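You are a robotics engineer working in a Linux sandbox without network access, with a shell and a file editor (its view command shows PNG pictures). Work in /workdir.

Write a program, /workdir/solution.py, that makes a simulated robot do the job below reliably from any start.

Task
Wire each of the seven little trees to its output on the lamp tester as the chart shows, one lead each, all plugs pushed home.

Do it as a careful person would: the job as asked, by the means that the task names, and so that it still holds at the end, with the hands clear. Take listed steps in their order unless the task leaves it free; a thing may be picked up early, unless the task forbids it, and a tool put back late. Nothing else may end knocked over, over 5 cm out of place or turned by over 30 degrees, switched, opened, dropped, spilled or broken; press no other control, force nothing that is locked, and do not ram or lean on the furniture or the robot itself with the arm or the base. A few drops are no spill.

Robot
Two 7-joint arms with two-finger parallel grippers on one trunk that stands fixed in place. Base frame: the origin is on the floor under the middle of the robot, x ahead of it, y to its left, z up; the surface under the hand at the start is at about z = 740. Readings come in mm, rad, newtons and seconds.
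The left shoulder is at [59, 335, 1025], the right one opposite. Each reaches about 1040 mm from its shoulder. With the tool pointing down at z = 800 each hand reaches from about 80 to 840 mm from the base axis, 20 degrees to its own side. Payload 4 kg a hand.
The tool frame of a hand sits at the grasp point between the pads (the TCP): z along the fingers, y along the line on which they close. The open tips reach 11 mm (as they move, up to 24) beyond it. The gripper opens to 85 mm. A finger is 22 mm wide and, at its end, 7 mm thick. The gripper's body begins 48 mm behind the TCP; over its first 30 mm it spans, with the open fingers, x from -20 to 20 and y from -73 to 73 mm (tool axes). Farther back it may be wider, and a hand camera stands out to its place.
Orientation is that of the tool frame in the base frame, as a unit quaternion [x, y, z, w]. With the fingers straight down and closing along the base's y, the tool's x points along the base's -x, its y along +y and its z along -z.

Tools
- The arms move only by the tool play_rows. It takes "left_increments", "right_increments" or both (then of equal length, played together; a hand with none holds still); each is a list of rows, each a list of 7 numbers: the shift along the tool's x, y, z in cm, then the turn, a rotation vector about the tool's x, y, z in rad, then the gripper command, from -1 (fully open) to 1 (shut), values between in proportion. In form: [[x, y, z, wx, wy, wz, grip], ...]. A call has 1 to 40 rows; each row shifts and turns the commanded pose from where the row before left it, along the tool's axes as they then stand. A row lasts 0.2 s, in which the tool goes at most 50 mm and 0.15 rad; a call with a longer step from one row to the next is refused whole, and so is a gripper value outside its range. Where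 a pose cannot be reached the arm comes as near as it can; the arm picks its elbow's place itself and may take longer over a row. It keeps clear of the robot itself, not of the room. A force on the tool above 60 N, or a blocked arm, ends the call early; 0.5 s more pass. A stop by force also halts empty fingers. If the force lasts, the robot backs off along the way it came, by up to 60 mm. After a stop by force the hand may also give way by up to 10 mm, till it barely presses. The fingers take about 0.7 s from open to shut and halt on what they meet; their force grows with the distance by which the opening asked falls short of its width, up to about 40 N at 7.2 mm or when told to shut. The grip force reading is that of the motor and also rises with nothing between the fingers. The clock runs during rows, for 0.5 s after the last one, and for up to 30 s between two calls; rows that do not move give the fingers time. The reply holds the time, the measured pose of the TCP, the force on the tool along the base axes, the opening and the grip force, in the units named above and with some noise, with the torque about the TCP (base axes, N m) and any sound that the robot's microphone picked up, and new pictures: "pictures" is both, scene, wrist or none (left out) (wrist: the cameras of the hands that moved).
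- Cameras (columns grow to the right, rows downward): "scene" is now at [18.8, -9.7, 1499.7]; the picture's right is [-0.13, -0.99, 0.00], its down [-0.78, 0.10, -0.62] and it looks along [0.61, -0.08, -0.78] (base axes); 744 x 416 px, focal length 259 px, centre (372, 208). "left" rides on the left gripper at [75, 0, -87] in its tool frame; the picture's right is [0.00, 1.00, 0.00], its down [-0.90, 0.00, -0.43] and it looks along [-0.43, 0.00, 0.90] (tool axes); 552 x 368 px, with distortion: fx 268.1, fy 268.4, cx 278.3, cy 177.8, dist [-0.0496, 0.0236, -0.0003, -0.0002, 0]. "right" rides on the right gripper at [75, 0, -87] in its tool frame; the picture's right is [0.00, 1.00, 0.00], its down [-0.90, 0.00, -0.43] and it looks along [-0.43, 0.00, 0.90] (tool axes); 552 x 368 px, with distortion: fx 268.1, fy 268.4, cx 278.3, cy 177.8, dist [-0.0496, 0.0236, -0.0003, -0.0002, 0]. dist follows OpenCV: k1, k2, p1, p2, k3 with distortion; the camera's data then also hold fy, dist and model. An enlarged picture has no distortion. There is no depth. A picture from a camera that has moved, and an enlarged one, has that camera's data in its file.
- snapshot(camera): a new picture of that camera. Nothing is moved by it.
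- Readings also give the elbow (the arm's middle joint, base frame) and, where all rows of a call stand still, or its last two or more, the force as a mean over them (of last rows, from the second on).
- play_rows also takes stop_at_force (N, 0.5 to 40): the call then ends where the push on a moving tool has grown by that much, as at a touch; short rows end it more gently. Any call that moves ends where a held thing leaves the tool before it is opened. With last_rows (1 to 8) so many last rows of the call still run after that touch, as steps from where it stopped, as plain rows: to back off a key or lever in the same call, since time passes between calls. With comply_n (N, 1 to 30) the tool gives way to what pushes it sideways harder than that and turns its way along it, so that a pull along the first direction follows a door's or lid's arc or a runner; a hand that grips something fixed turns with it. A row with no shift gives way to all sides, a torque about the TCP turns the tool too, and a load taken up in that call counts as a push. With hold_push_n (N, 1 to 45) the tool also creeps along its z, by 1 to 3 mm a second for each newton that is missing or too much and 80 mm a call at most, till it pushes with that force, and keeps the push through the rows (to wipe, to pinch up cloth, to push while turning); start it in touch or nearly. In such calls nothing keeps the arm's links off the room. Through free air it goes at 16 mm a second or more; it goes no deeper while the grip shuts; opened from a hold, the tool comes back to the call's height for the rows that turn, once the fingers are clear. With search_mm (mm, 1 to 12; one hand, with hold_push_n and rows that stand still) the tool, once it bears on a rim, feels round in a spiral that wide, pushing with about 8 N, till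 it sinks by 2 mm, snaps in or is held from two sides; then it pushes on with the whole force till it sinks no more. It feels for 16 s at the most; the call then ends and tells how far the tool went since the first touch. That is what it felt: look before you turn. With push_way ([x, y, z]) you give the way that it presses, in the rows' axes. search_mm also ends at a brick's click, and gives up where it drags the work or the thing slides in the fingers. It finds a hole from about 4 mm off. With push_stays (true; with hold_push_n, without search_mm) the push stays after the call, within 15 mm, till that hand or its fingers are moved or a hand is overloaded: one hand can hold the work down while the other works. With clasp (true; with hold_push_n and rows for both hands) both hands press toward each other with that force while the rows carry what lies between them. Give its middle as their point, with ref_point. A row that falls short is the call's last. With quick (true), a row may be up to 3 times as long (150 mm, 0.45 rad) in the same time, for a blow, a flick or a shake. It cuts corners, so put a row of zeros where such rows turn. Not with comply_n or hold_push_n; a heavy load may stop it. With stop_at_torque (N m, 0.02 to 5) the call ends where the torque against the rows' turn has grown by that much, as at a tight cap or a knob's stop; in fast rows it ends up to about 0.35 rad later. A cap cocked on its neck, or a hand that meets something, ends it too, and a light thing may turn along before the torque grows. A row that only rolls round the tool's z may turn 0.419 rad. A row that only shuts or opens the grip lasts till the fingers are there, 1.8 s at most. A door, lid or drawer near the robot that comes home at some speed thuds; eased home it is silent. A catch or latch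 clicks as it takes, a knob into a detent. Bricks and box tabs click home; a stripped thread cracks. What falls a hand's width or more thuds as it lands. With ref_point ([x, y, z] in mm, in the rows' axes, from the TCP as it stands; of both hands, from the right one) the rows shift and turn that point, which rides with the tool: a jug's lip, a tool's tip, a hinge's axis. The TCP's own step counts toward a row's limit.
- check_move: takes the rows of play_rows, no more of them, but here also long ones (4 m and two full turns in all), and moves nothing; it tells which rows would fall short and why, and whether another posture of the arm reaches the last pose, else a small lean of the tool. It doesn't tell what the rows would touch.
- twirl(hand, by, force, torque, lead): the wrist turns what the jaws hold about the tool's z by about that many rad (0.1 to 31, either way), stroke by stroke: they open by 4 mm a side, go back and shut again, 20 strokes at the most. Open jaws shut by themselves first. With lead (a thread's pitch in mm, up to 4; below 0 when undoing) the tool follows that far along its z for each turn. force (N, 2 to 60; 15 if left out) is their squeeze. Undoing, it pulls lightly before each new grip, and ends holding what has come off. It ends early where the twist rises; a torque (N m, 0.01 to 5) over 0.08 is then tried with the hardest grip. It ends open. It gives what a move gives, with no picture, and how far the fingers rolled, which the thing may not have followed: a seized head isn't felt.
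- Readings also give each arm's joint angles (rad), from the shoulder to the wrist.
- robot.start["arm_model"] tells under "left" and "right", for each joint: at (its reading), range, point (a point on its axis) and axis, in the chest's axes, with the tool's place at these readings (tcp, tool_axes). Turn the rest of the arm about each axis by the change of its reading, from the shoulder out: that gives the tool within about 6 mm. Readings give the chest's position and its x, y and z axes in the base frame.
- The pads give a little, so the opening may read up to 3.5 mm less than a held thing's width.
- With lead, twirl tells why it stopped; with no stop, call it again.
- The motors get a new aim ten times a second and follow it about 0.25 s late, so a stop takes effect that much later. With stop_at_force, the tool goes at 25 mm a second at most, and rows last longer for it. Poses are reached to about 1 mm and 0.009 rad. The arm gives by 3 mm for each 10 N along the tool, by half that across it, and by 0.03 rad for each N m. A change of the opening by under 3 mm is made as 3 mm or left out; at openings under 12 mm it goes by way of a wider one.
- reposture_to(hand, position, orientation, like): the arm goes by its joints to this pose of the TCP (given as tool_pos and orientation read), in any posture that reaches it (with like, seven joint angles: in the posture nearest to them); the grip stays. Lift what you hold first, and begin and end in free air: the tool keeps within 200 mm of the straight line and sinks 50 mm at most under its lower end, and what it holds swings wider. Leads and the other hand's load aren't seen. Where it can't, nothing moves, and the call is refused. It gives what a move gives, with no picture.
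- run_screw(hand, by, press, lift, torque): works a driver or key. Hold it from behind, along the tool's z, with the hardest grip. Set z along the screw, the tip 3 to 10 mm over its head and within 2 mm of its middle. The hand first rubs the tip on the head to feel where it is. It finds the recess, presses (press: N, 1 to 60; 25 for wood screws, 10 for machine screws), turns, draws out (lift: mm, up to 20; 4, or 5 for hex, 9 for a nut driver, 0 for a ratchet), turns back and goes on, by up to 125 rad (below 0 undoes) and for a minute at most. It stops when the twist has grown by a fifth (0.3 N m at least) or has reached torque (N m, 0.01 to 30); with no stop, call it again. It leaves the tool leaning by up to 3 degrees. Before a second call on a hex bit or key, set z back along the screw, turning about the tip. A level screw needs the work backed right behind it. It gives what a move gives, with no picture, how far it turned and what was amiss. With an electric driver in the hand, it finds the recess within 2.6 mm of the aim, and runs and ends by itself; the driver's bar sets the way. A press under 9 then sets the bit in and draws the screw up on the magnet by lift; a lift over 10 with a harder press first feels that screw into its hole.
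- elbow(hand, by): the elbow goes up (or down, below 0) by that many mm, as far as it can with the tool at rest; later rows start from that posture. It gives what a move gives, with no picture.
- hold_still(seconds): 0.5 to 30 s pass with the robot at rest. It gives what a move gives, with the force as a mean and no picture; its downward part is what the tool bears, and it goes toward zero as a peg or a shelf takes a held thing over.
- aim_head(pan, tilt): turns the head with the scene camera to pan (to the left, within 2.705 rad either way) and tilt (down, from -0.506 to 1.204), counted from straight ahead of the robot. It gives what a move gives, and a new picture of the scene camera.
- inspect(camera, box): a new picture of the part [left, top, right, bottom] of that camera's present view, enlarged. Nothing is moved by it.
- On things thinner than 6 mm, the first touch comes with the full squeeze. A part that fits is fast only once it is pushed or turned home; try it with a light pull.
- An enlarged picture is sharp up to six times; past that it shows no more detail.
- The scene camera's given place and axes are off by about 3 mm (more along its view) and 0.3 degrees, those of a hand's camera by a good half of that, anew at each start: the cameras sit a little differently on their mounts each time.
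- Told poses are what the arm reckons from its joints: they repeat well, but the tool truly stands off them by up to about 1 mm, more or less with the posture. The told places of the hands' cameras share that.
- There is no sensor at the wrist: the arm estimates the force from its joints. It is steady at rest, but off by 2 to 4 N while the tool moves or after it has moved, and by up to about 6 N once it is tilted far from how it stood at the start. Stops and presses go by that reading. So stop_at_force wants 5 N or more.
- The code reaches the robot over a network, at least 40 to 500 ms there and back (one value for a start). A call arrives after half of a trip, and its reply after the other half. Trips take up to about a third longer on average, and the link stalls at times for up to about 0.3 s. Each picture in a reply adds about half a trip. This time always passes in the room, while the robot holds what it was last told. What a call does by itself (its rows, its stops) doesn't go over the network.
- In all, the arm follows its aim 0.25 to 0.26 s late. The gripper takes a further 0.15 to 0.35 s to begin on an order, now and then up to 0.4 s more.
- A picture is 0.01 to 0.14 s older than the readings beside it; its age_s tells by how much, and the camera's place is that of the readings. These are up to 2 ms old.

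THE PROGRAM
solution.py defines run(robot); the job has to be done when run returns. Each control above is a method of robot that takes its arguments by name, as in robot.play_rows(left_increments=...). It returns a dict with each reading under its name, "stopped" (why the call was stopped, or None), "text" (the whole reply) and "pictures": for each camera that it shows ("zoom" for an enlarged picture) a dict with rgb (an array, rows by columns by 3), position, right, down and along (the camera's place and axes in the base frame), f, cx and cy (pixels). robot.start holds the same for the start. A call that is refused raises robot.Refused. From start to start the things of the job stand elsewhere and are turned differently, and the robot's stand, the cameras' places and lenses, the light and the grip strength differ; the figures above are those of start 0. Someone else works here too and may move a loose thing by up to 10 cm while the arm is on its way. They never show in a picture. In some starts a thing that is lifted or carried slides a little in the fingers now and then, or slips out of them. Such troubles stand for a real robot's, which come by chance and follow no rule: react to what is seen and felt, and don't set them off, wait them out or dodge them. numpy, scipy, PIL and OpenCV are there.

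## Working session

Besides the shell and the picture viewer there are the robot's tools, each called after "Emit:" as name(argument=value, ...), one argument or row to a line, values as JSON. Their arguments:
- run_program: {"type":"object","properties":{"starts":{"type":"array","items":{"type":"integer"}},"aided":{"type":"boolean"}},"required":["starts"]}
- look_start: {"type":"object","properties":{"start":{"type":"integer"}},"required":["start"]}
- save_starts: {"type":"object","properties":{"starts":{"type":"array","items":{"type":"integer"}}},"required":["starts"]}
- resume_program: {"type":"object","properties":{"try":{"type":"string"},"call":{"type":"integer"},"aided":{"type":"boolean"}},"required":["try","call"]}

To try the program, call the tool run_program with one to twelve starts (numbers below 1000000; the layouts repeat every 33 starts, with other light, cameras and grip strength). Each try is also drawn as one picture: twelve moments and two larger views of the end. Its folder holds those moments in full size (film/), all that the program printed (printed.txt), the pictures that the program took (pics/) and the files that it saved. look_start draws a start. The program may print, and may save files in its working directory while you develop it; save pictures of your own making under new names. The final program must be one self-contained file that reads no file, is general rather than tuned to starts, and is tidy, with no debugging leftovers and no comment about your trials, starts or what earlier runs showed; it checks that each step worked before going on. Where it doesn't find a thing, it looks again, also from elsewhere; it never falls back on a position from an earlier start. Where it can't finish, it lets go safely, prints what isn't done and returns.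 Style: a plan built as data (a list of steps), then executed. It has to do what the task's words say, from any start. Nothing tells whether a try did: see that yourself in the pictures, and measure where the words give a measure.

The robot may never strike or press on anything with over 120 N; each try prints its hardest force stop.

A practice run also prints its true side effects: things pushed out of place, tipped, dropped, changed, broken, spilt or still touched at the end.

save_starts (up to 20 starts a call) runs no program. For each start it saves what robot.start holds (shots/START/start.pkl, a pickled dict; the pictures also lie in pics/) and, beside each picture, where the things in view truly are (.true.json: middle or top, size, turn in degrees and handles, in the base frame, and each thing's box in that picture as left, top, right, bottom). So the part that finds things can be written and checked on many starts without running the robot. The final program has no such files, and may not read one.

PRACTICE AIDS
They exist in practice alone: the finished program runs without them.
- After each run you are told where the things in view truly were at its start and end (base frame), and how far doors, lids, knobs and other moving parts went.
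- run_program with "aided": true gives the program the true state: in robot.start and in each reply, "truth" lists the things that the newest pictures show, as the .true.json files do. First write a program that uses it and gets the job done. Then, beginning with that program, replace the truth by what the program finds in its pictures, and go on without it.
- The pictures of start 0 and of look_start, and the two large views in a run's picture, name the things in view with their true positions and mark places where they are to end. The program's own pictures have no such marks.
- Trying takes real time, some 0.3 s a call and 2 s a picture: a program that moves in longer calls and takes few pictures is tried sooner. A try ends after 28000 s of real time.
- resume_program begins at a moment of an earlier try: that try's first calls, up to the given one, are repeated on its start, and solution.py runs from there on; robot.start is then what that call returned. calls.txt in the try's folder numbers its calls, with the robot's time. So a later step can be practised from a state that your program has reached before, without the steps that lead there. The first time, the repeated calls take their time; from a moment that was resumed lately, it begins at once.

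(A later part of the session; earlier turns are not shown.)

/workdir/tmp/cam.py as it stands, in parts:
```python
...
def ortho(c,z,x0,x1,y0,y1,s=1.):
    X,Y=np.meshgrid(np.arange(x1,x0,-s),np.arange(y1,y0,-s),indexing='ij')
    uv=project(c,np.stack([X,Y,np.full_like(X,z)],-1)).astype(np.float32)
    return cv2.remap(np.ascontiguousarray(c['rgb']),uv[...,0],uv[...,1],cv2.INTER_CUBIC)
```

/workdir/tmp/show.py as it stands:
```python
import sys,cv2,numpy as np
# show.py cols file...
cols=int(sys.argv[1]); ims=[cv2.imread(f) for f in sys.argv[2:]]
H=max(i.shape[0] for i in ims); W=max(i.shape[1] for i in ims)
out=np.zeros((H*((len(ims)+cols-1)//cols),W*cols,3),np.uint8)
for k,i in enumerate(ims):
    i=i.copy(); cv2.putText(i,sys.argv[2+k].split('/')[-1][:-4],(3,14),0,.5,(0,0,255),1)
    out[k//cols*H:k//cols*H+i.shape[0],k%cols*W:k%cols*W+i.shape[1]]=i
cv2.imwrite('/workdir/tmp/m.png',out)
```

Emit:
run_program(
  starts=[0,1,2,7,13,18],
)

```text
start 0: the program ran to its end; ended at 5 s after 5 calls; force stops 0; side effects: none; picture: runs/008_start0/film.png
truly, at the start (base frame, mm): test lead middle [465.0, 16.0, 743.0]; lead plug middle [457.0, 260.0, 747.0], turned -179.0 degrees; lead plug middle [475.0, -227.0, 747.0], turned 3.0 degrees; test lead middle [510.0, -167.0, 742.0]; lead plug middle [493.0, 77.0, 747.0], turned -176.0 degrees; lead plug middle [528.0, -410.0, 747.0], turned 5.0 degrees; test lead middle [525.0, -11.0, 743.0]; lead plug middle [512.0, 233.0, 747.0], turned 3.0 degrees; lead plug middle [535.0, -254.0, 747.0], turned -177.0 degrees; test lead middle [584.0, -106.0, 743.0]; lead plug middle [574.0, 138.0, 747.0], turned 2.0 degrees; lead plug middle [588.0, -350.0, 747.0], turned -179.0 degrees; test lead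 middle [566.0, 5.0, 742.0]; lead plug middle [561.0, 249.0, 747.0], turned -178.0 degrees; lead plug middle [552.0, -238.0, 747.0], turned -9.0 degrees; test lead middle [625.0, -162.0, 743.0]
truly, at the end (base frame, mm): test lead middle [465.0, 16.0, 743.0]; lead plug middle [457.0, 260.0, 747.0], turned -179.0 degrees; lead plug middle [475.0, -227.0, 747.0], turned 3.0 degrees; test lead middle [510.0, -167.0, 742.0]; lead plug middle [493.0, 77.0, 747.0], turned -176.0 degrees; lead plug middle [528.0, -410.0, 747.0], turned 5.0 degrees; test lead middle [525.0, -11.0, 743.0]; lead plug middle [512.0, 233.0, 747.0], turned 3.0 degrees; lead plug middle [535.0, -254.0, 747.0], turned -177.0 degrees; test lead middle [584.0, -106.0, 743.0]; lead plug middle [574.0, 138.0, 747.0], turned 2.0 degrees; lead plug middle [588.0, -350.0, 747.0], turned -179.0 degrees; test lead middle [566.0, 5.0, 742.0]; lead plug middle [561.0, 249.0, 747.0], turned -178.0 degrees; lead plug middle [552.0, -238.0, 747.0], turned -9.0 degrees; test lead middle [625.0, -162.0, 743.0]
2.5 left [ 380.  480. 1000.] [379.3, 480.0, 1000.3] F [0.5, -0.7, -1.9] w 21.6 0.1 None [-1.4, 0.463, -1.349, 1.813, 0.473, 1.255, 3.063]
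2.5 right [ 380. -480. 1000.] [379.7, -480.0, 1000.1] F [0.2, -3.1, -1.0] w 21.9 0.2 None [-1.422, 0.656, -1.59, 1.813, 0.668, 1.388, 2.829]
dict_keys(['stopped', 't', 'left_tool_pos', 'left_orientation', 'left_force', 'left_ft_torque', 'left_grip_width', 'left_grip_force', 'left_joint angles', 'left_elbow', 'right_tool_pos', 'right_orientation', 'right_force', 'right_ft_torque', 'right_grip_width', 'right_grip_force', 'right_joint angles', 'right_elbow', 'chest position', 'chest axes', 'head pan, tilt'])
696.0 -48.0

start 1: the program ran to its end; ended at 5 s after 5 calls; force stops 0; side effects: none; picture: runs/008_start1/film.png
truly, at the start (base frame, mm): test lead middle [414.0, 51.0, 743.0]; lead plug middle [414.0, 295.0, 747.0], turned 180.0 degrees; lead plug middle [415.0, -193.0, 747.0], turned 1.0 degrees; test lead middle [470.0, -10.0, 742.0]; lead plug middle [450.0, 233.0, 747.0], turned -176.0 degrees; lead plug middle [492.0, -253.0, 747.0], turned 5.0 degrees; test lead middle [469.0, 124.0, 743.0]; lead plug middle [446.0, 367.0, 747.0], turned 6.0 degrees; lead plug middle [491.0, -119.0, 747.0], turned -175.0 degrees; test lead middle [514.0, -75.0, 743.0]; lead plug middle [523.0, 169.0, 747.0], turned -2.0 degrees; lead plug middle [504.0, -319.0, 747.0], turned 177.0 degrees; test lead middle [542.0, 108.0, 742.0]; lead plug middle [544.0, 352.0, 747.0], turned 179.0 degrees; lead plug middle [542.0, -136.0, 747.0], turned 0.0 degrees; test lead middle [568.0, -91.0, 743.0]
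truly, at the end (base frame, mm): test lead middle [414.0, 51.0, 743.0]; lead plug middle [414.0, 295.0, 747.0], turned 180.0 degrees; lead plug middle [415.0, -193.0, 747.0], turned 1.0 degrees; test lead middle [470.0, -10.0, 742.0]; lead plug middle [450.0, 233.0, 747.0], turned -176.0 degrees; lead plug middle [492.0, -253.0, 747.0], turned 5.0 degrees; test lead middle [469.0, 124.0, 743.0]; lead plug middle [446.0, 367.0, 747.0], turned 6.0 degrees; lead plug middle [491.0, -119.0, 747.0], turned -175.0 degrees; test lead middle [514.0, -75.0, 743.0]; lead plug middle [523.0, 169.0, 747.0], turned -2.0 degrees; lead plug middle [504.0, -319.0, 747.0], turned 177.0 degrees; test lead middle [542.0, 108.0, 742.0]; lead plug middle [544.0, 352.0, 747.0], turned 179.0 degrees; lead plug middle [542.0, -136.0, 747.0], turned 0.0 degrees; test lead middle [568.0, -91.0, 743.0]
3.3 left [ 380.  480. 1000.] [379.5, 480.3, 999.3] F [-0.6, -1.1, 0.0] w 22.1 0.0 None [-1.391, 0.463, -1.34, 1.812, 0.476, 1.257, 3.06]
3.3 right [ 380. -480. 1000.] [380.0, -480.0, 1000.3] F [0.1, 0.8, -0.2] w 22.1 0.1 None [-1.403, 0.457, -1.349, 1.815, 0.471, 1.248, 3.063]
dict_keys(['stopped', 't', 'left_tool_pos', 'left_orientation', 'left_force', 'left_ft_torque', 'left_grip_width', 'left_grip_force', 'left_joint angles', 'left_elbow', 'right_tool_pos', 'right_orientation', 'right_force', 'right_ft_torque', 'right_grip_width', 'right_grip_force', 'right_joint angles', 'right_elbow', 'chest position', 'chest axes', 'head pan, tilt'])
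664.0 -0.5599999999999454

start 2: the program ran to its end; ended at 4 s after 5 calls; force stops 0; side effects: none; picture: runs/008_start2/film.png
truly, at the start (base frame, mm): test lead middle [434.0, 160.0, 743.0]; lead plug middle [472.0, 400.0, 747.0], turned 168.0 degrees; lead plug middle [381.0, -77.0, 747.0], turned -10.0 degrees; test lead middle [406.0, -155.0, 743.0]; lead plug middle [402.0, 89.0, 747.0], turned -171.0 degrees; lead plug middle [410.0, -399.0, 747.0], turned 1.0 degrees; test lead middle [471.0, -66.0, 744.0]; lead plug middle [538.0, 166.0, 747.0], turned -9.0 degrees; lead plug middle [429.0, -302.0, 747.0], turned -178.0 degrees; test lead middle [467.0, -149.0, 744.0]; lead plug middle [461.0, 94.0, 747.0], turned -1.0 degrees; lead plug middle [487.0, -392.0, 747.0], turned -175.0 degrees; test lead middle [516.0, 93.0, 744.0]; lead plug middle [515.0, 337.0, 747.0], turned 178.0 degrees; lead plug middle [509.0, -151.0, 747.0], turned -4.0 degrees; test lead middle [463.0, -41.0, 743.0]
truly, at the end (base frame, mm): test lead middle [434.0, 160.0, 743.0]; lead plug middle [472.0, 400.0, 747.0], turned 168.0 degrees; lead plug middle [381.0, -77.0, 747.0], turned -10.0 degrees; test lead middle [406.0, -155.0, 743.0]; lead plug middle [402.0, 89.0, 747.0], turned -171.0 degrees; lead plug middle [410.0, -399.0, 747.0], turned 1.0 degrees; test lead middle [471.0, -66.0, 744.0]; lead plug middle [538.0, 166.0, 747.0], turned -9.0 degrees; lead plug middle [429.0, -302.0, 747.0], turned -178.0 degrees; test lead middle [467.0, -149.0, 744.0]; lead plug middle [461.0, 94.0, 747.0], turned -1.0 degrees; lead plug middle [487.0, -392.0, 747.0], turned -175.0 degrees; test lead middle [516.0, 93.0, 744.0]; lead plug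 middle [515.0, 337.0, 747.0], turned 178.0 degrees; lead plug middle [509.0, -151.0, 747.0], turned -4.0 degrees; test lead middle [463.0, -41.0, 743.0]
2.5 left [ 380.  480. 1000.] [379.4, 479.9, 1000.0] F [-0.1, -0.9, 0.5] w 22.0 0.0 None [-1.403, 0.463, -1.353, 1.815, 0.473, 1.251, 3.063]
2.5 right [ 380. -480. 1000.] [380.1, -480.5, 999.5] F [-2.2, 3.3, -0.8] w 22.0 0.1 None [-1.417, 0.667, -1.595, 1.81, 0.677, 1.398, 2.82]
dict_keys(['stopped', 't', 'left_tool_pos', 'left_orientation', 'left_force', 'left_ft_torque', 'left_grip_width', 'left_grip_force', 'left_joint angles', 'left_elbow', 'right_tool_pos', 'right_orientation', 'right_force', 'right_ft_torque', 'right_grip_width', 'right_grip_force', 'right_joint angles', 'right_elbow', 'chest position', 'chest axes', 'head pan, tilt'])
612.0 -54.0

start 7: the program ran to its end; ended at 6 s after 5 calls; force stops 0; side effects: none; picture: runs/008_start7/film.png
truly, at the start (base frame, mm): test lead middle [499.0, 169.0, 743.0]; lead plug middle [556.0, 405.0, 747.0], turned -18.0 degrees; lead plug middle [428.0, -61.0, 747.0], turned 176.0 degrees; test lead middle [439.0, -104.0, 742.0]; lead plug middle [450.0, 139.0, 747.0], turned 175.0 degrees; lead plug middle [432.0, -348.0, 747.0], turned -2.0 degrees; test lead middle [508.0, 27.0, 743.0]; lead plug middle [508.0, 268.0, 747.0], turned 2.0 degrees; lead plug middle [483.0, -216.0, 747.0], turned 178.0 degrees; test lead middle [543.0, -79.0, 743.0]; lead plug middle [582.0, 160.0, 747.0], turned -3.0 degrees; lead plug middle [452.0, -301.0, 747.0], turned 146.0 degrees; test lead middle [532.0, -5.0, 762.0]; lead plug middle [458.0, 210.0, 747.0], turned -172.0 degrees; lead plug middle [694.0, -85.0, 817.0], turned 110.0 degrees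; test lead middle [546.0, -188.0, 743.0]
truly, at the end (base frame, mm): test lead middle [499.0, 169.0, 743.0]; lead plug middle [556.0, 405.0, 747.0], turned -18.0 degrees; lead plug middle [428.0, -61.0, 747.0], turned 176.0 degrees; test lead middle [439.0, -104.0, 742.0]; lead plug middle [450.0, 139.0, 747.0], turned 175.0 degrees; lead plug middle [432.0, -348.0, 747.0], turned -2.0 degrees; test lead middle [508.0, 27.0, 743.0]; lead plug middle [508.0, 268.0, 747.0], turned 2.0 degrees; lead plug middle [483.0, -216.0, 747.0], turned 178.0 degrees; test lead middle [543.0, -79.0, 743.0]; lead plug middle [582.0, 160.0, 747.0], turned -3.0 degrees; lead plug middle [452.0, -301.0, 747.0], turned 146.0 degrees; test lead middle [532.0, -5.0, 762.0]; lead plug middle [458.0, 210.0, 747.0], turned -172.0 degrees; lead plug middle [694.0, -85.0, 817.0], turned 110.0 degrees; test lead middle [546.0, -188.0, 743.0]
2.2 left [ 380.  480. 1000.] [379.5, 480.2, 1000.2] F [0.8, 0.5, -0.1] w 22.1 0.0 None [-1.403, 0.461, -1.349, 1.813, 0.471, 1.251, 3.058]
2.2 right [ 380. -480. 1000.] [379.7, -480.1, 1000.0] F [0.5, -0.7, -2.9] w 22.1 0.0 None [-1.408, 0.485, -1.384, 1.813, 0.501, 1.267, 3.028]
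dict_keys(['stopped', 't', 'left_tool_pos', 'left_orientation', 'left_force', 'left_ft_torque', 'left_grip_width', 'left_grip_force', 'left_joint angles', 'left_elbow', 'right_tool_pos', 'right_orientation', 'right_force', 'right_ft_torque', 'right_grip_width', 'right_grip_force', 'right_joint angles', 'right_elbow', 'chest position', 'chest axes', 'head pan, tilt'])
652.0 -46.0

start 13: the program ran to its end; ended at 6 s after 5 calls; force stops 0; side effects: none; picture: runs/008_start13/film.png
truly, at the start (base frame, mm): test lead middle [444.0, 17.0, 743.0]; lead plug middle [468.0, 260.0, 747.0], turned 175.0 degrees; lead plug middle [422.0, -226.0, 747.0], turned -5.0 degrees; test lead middle [410.0, -158.0, 742.0]; lead plug middle [407.0, 86.0, 747.0], turned -180.0 degrees; lead plug middle [414.0, -402.0, 747.0], turned 1.0 degrees; test lead middle [386.0, 54.0, 743.0]; lead plug middle [409.0, 297.0, 747.0], turned -5.0 degrees; lead plug middle [362.0, -189.0, 747.0], turned 174.0 degrees; test lead middle [452.0, -96.0, 743.0]; lead plug middle [416.0, 143.0, 747.0], turned -156.0 degrees; lead plug middle [457.0, -340.0, 747.0], turned 0.0 degrees; test lead middle [480.0, 152.0, 743.0]; lead plug middle [478.0, 394.0, 747.0], turned 3.0 degrees; lead plug middle [413.0, -73.0, 750.0], turned 142.0 degrees; test lead middle [508.0, -53.0, 743.0]
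truly, at the end (base frame, mm): test lead middle [444.0, 17.0, 743.0]; lead plug middle [468.0, 260.0, 747.0], turned 175.0 degrees; lead plug middle [422.0, -226.0, 747.0], turned -5.0 degrees; test lead middle [410.0, -158.0, 742.0]; lead plug middle [407.0, 86.0, 747.0], turned -180.0 degrees; lead plug middle [414.0, -402.0, 747.0], turned 1.0 degrees; test lead middle [386.0, 54.0, 743.0]; lead plug middle [409.0, 297.0, 747.0], turned -5.0 degrees; lead plug middle [362.0, -189.0, 747.0], turned 174.0 degrees; test lead middle [452.0, -96.0, 743.0]; lead plug middle [416.0, 143.0, 747.0], turned -156.0 degrees; lead plug middle [457.0, -340.0, 747.0], turned 0.0 degrees; test lead middle [480.0, 152.0, 743.0]; lead plug middle [478.0, 394.0, 747.0], turned 3.0 degrees; lead plug middle [413.0, -73.0, 750.0], turned 142.0 degrees; test lead middle [508.0, -53.0, 743.0]
2.7 left [ 380.  480. 1000.] [379.6, 480.1, 1000.1] F [1.6, 0.3, 0.5] w 22.0 0.0 None [-1.398, 0.459, -1.347, 1.813, 0.475, 1.251, 3.06]
2.7 right [ 380. -480. 1000.] [379.6, -480.4, 999.6] F [1.0, -2.1, -1.2] w 22.0 0.1 None [-1.398, 0.463, -1.346, 1.813, 0.475, 1.253, 3.061]
dict_keys(['stopped', 't', 'left_tool_pos', 'left_orientation', 'left_force', 'left_ft_torque', 'left_grip_width', 'left_grip_force', 'left_joint angles', 'left_elbow', 'right_tool_pos', 'right_orientation', 'right_force', 'right_ft_torque', 'right_grip_width', 'right_grip_force', 'right_joint angles', 'right_elbow', 'chest position', 'chest axes', 'head pan, tilt'])
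604.0 2.6000000000000227

start 18: the program ran to its end; ended at 5 s after 5 calls; force stops 0; side effects: none; picture: runs/008_start18/film.png
truly, at the start (base frame, mm): test lead middle [477.0, 200.0, 742.0]; lead plug middle [529.0, 438.0, 747.0], turned 167.0 degrees; lead plug middle [425.0, -37.0, 747.0], turned -7.0 degrees; test lead middle [449.0, -87.0, 743.0]; lead plug middle [447.0, 157.0, 747.0], turned 176.0 degrees; lead plug middle [454.0, -330.0, 747.0], turned 1.0 degrees; test lead middle [494.0, -15.0, 743.0]; lead plug middle [520.0, 222.0, 747.0], turned 10.0 degrees; lead plug middle [477.0, -254.0, 747.0], turned -171.0 degrees; test lead middle [480.0, -138.0, 743.0]; lead plug middle [485.0, 102.0, 747.0], turned -13.0 degrees; lead plug middle [494.0, -379.0, 747.0], turned 175.0 degrees; test lead middle [606.0, 54.0, 743.0]; lead plug middle [560.0, 287.0, 747.0], turned 177.0 degrees; lead plug middle [605.0, -179.0, 747.0], turned -19.0 degrees; test lead middle [558.0, -71.0, 743.0]
truly, at the end (base frame, mm): test lead middle [477.0, 200.0, 742.0]; lead plug middle [529.0, 438.0, 747.0], turned 167.0 degrees; lead plug middle [425.0, -37.0, 747.0], turned -7.0 degrees; test lead middle [449.0, -87.0, 743.0]; lead plug middle [447.0, 157.0, 747.0], turned 176.0 degrees; lead plug middle [454.0, -330.0, 747.0], turned 1.0 degrees; test lead middle [494.0, -15.0, 743.0]; lead plug middle [520.0, 222.0, 747.0], turned 10.0 degrees; lead plug middle [477.0, -254.0, 747.0], turned -171.0 degrees; test lead middle [480.0, -138.0, 743.0]; lead plug middle [485.0, 102.0, 747.0], turned -13.0 degrees; lead plug middle [494.0, -379.0, 747.0], turned 175.0 degrees; test lead middle [606.0, 54.0, 743.0]; lead plug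 middle [560.0, 287.0, 747.0], turned 177.0 degrees; lead plug middle [605.0, -179.0, 747.0], turned -19.0 degrees; test lead middle [558.0, -71.0, 743.0]
2.5 left [ 380.  480. 1000.] [379.6, 480.5, 999.9] F [-1.5, -0.3, -0.1] w 21.6 0.0 None [-1.419, 0.527, -1.44, 1.813, 0.545, 1.293, 2.979]
2.5 right [ 380. -480. 1000.] [380.3, -480.4, 999.8] F [-0.4, 1.5, -0.6] w 22.1 0.0 None [-1.393, 0.463, -1.342, 1.81, 0.473, 1.255, 3.063]
dict_keys(['stopped', 't', 'left_tool_pos', 'left_orientation', 'left_force', 'left_ft_torque', 'left_grip_width', 'left_grip_force', 'left_joint angles', 'left_elbow', 'right_tool_pos', 'right_orientation', 'right_force', 'right_ft_torque', 'right_grip_width', 'right_grip_force', 'right_joint angles', 'right_elbow', 'chest position', 'chest axes', 'head pan, tilt'])
660.0 4.0
```

```bash
cd /workdir; ls -ld --time-style=full-iso runs/*/film.png
```

```text
-rw-r--r-- 1 agent agent 1290957 1970-01-01 00:00:00.000000000 +0000 runs/003_start0/film.png
-rw-r--r-- 1 agent agent 1107182 1970-01-01 00:00:00.000000000 +0000 runs/005_start0/film.png
-rw-r--r-- 1 agent agent 1636591 1970-01-01 00:00:00.000000000 +0000 runs/006_start0/film.png
-rw-r--r-- 1 agent agent 1110001 1970-01-01 00:00:00.000000000 +0000 runs/007_start0/film.png
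-rw-r--r-- 1 agent agent 1081229 1970-01-01 00:00:00.000000000 +0000 runs/008_start0/film.png
-rw-r--r-- 1 agent agent 1068898 1970-01-01 00:00:00.000000000 +0000 runs/008_start1/film.png
-rw-r--r-- 1 agent agent 1060379 1970-01-01 00:00:00.000000000 +0000 runs/008_start13/film.png
-rw-r--r-- 1 agent agent 1043592 1970-01-01 00:00:00.000000000 +0000 runs/008_start18/film.png
-rw-r--r-- 1 agent agent 1070562 1970-01-01 00:00:00.000000000 +0000 runs/008_start2/film.png
-rw-r--r-- 1 agent agent 1066938 1970-01-01 00:00:00.000000000 +0000 runs/008_start7/film.png
```

```bash
cd /workdir/runs; ls 008_start7/pics; python3 ../tmp/show.py 3 008_start{7,2,13,18}/pics/00{3,4,5}_zoom.png
```

```text
000_left.json
000_left.png
000_right.json
000_right.png
000_scene.json
000_scene.png
002_scene.json
002_scene.png
003_zoom.json
003_zoom.png
004_zoom.json
004_zoom.png
005_zoom.json
005_zoom.png
```

View /workdir/tmp/m.png

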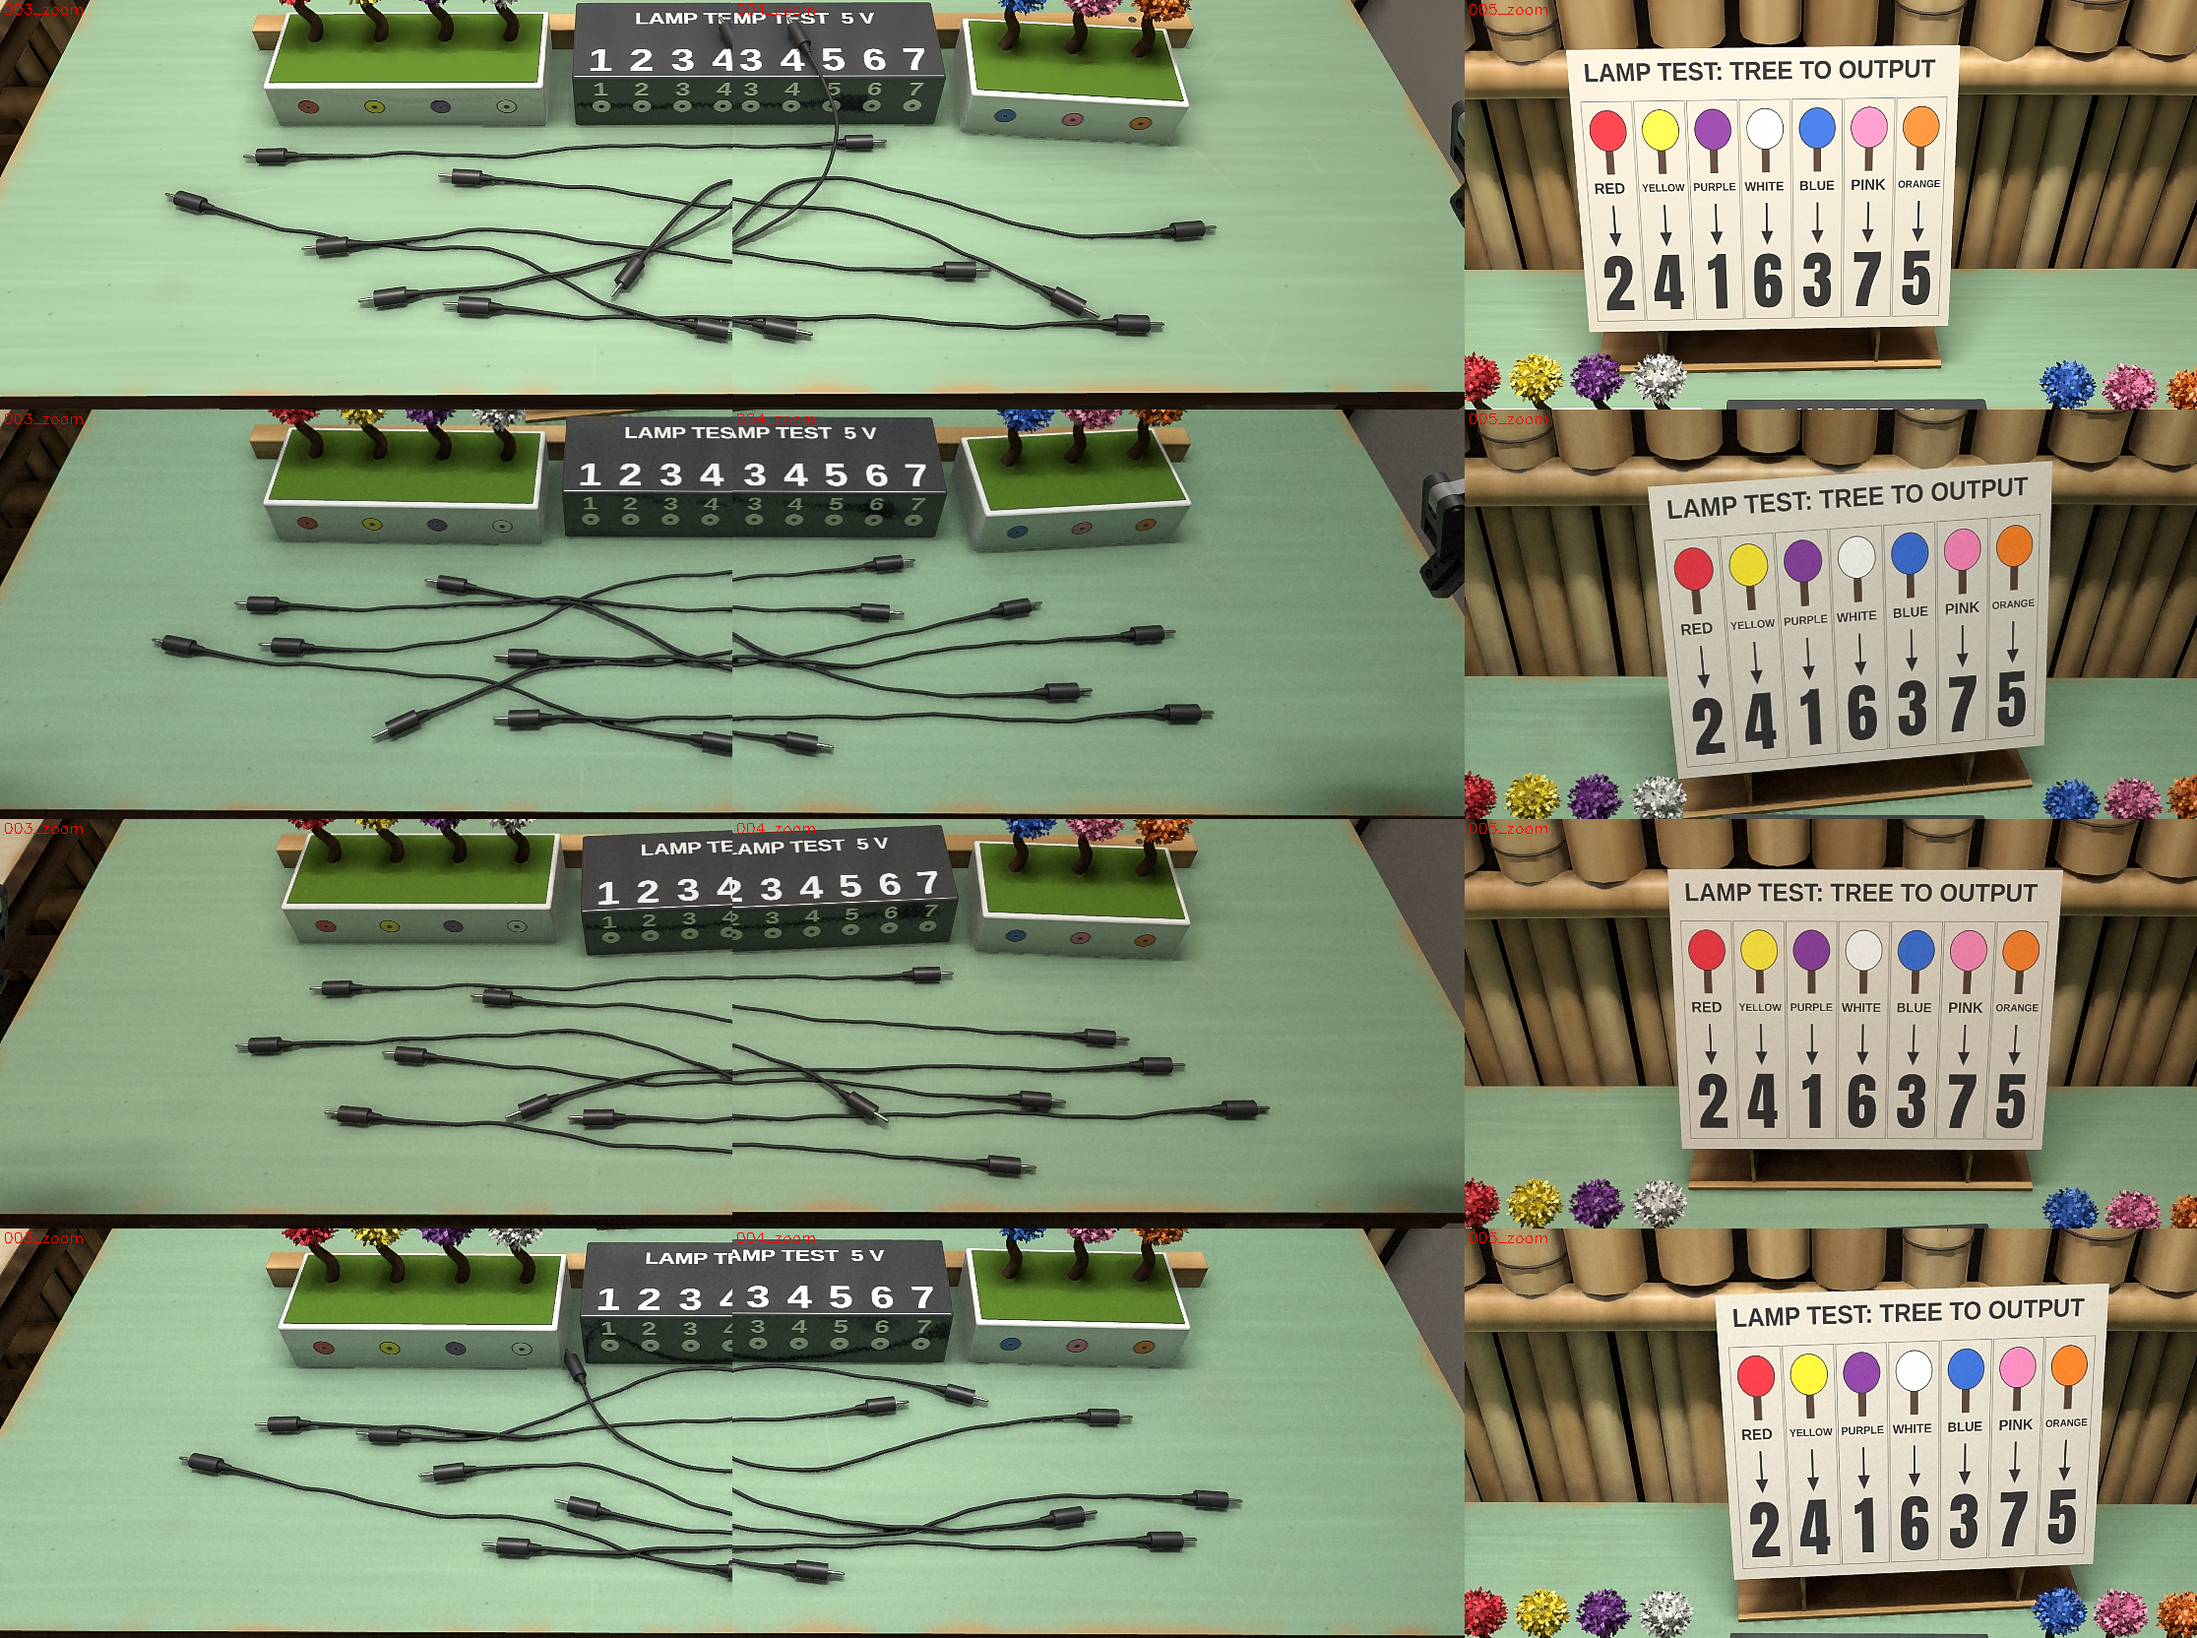

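```bash
cd /workdir; cat > tmp/t1.py <<'E'
import sys; sys.path.insert(0,'tmp')
from cam import *
rows=[]
for i in (7,2,1):
    s=pickle.load(open(f'runs/008_start{i}/survey.pkl','rb'))
    o=ortho(s['z0'],744,380,680,-20,330,.5).astype(np.float32)
    G=o[...,1]; ch=G-(o[...,0]+o[...,2])/2
    k=cv2.getStructuringElement(cv2.MORPH_ELLIPSE,(61,61))
    bg=cv2.GaussianBlur(cv2.morphologyEx(cv2.GaussianBlur(G,(0,0),2),cv2.MORPH_CLOSE,k),(0,0),8)
    cb=np.median(ch/G)*bg
    print(np.median(o.reshape(-1,3),0), np.median(o[G<0.3*bg],0))
    g=lambda a: np.repeat(np.clip(a*255,0,255)[...,None],3,2)
    rows.append(np.hstack([o,g(G/bg),g(ch/cb)])[150:])
cv2.imwrite('tmp/m.png',np.vstack(rows)[:,:,::-1])
E
python3 tmp/t1.py
```

```text
[179. 213. 171.] [35. 41. 33.]
[130. 159. 129.] [29. 34. 29.]
[160. 198. 167.] [28. 36. 31.]/workdir/tmp/t1.py:10: RuntimeWarning: divide by zero encountered in divide
  cb=np.median(ch/G)*bg
/workdir/tmp/t1.py:10: RuntimeWarning: invalid value encountered in divide
  cb=np.median(ch/G)*bg
[ WARN:0@1.098] global loadsave.cpp:1063 imwrite_ Unsupported depth image for selected encoder is fallbacked to CV_8U.
```

View /workdir/tmp/m.png

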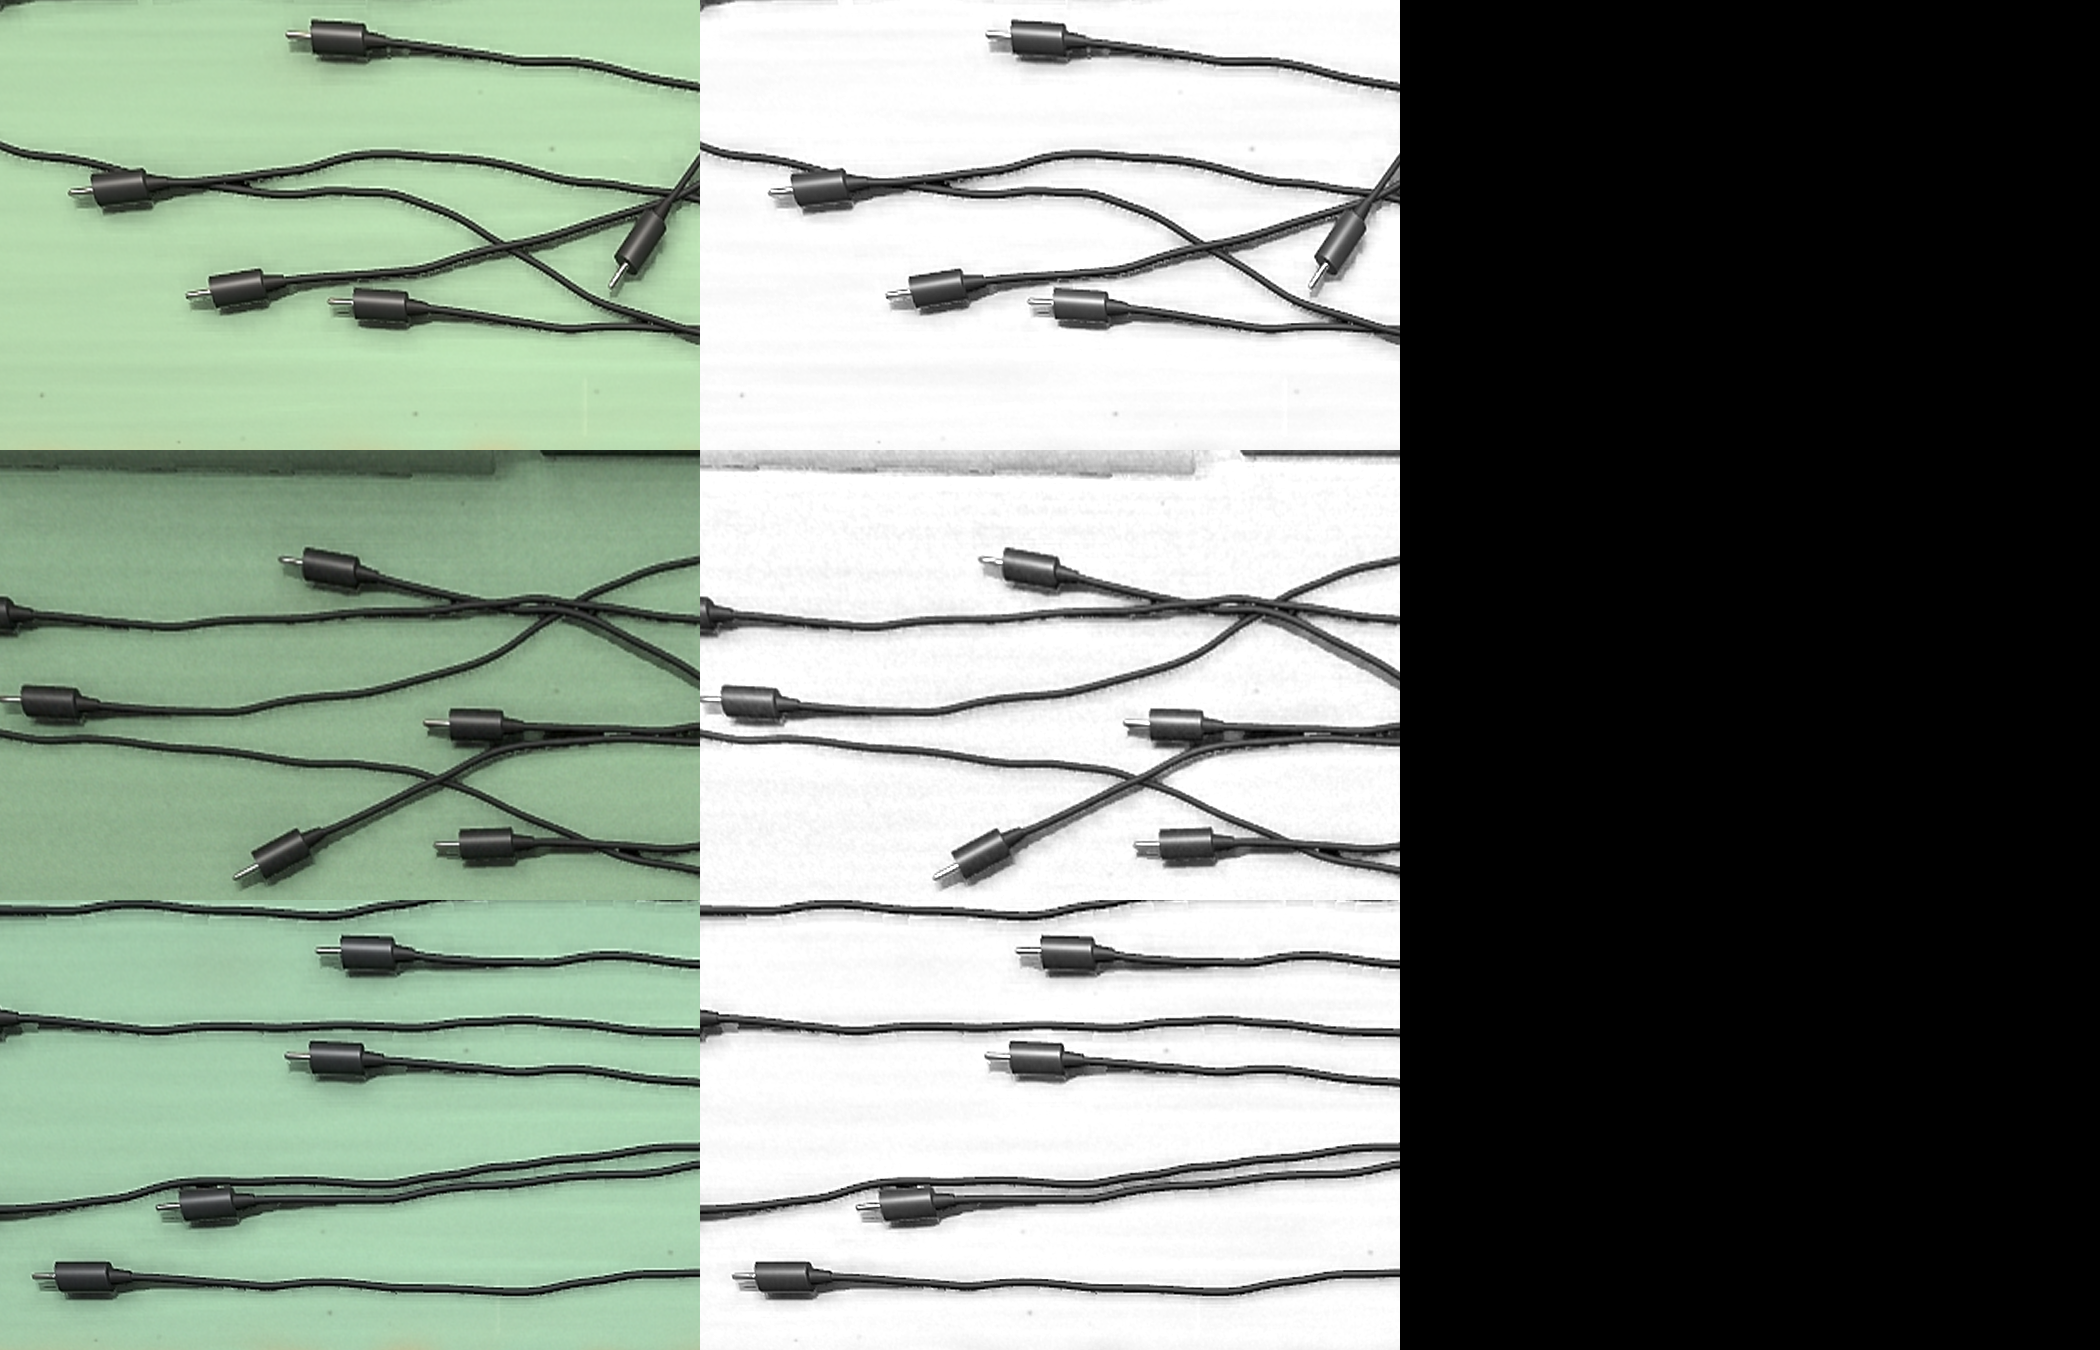

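```bash
cd /workdir; cat > tmp/t1.py <<'E'
import sys; sys.path.insert(0,'tmp')
from cam import *
rows=[]
S=[pickle.load(open(f'runs/008_start{i}/survey.pkl','rb'))['z0'] for i in (7,2,1)]+[pickle.load(open('runs/003_start0/s4.pkl','rb'))['pictures']['left']]
for c in S:
    o=ortho(c,744,420,570,0,300,.5).astype(np.float32)+1
    G=o[...,1]; ch=G-(o[...,0]+o[...,2])/2
    k=cv2.getStructuringElement(cv2.MORPH_ELLIPSE,(61,61))
    bg=cv2.GaussianBlur(cv2.morphologyEx(cv2.GaussianBlur(G,(0,0),2),cv2.MORPH_CLOSE,k),(0,0),8)
    cb=np.median((ch/G)[G>50])
    g=lambda a: np.repeat(np.clip(a*255,0,255)[...,None],3,2)
    rows.append(np.hstack([o,g(ch/bg/cb),g(cv2.GaussianBlur(ch,(0,0),1)/cv2.GaussianBlur(G,(0,0),1)/cb*.7)]))
cv2.imwrite('tmp/m.png',np.vstack(rows)[:,:,::-1].clip(0,255).astype(np.uint8))
E
python3 tmp/t1.py
```

```text
(no output)
```

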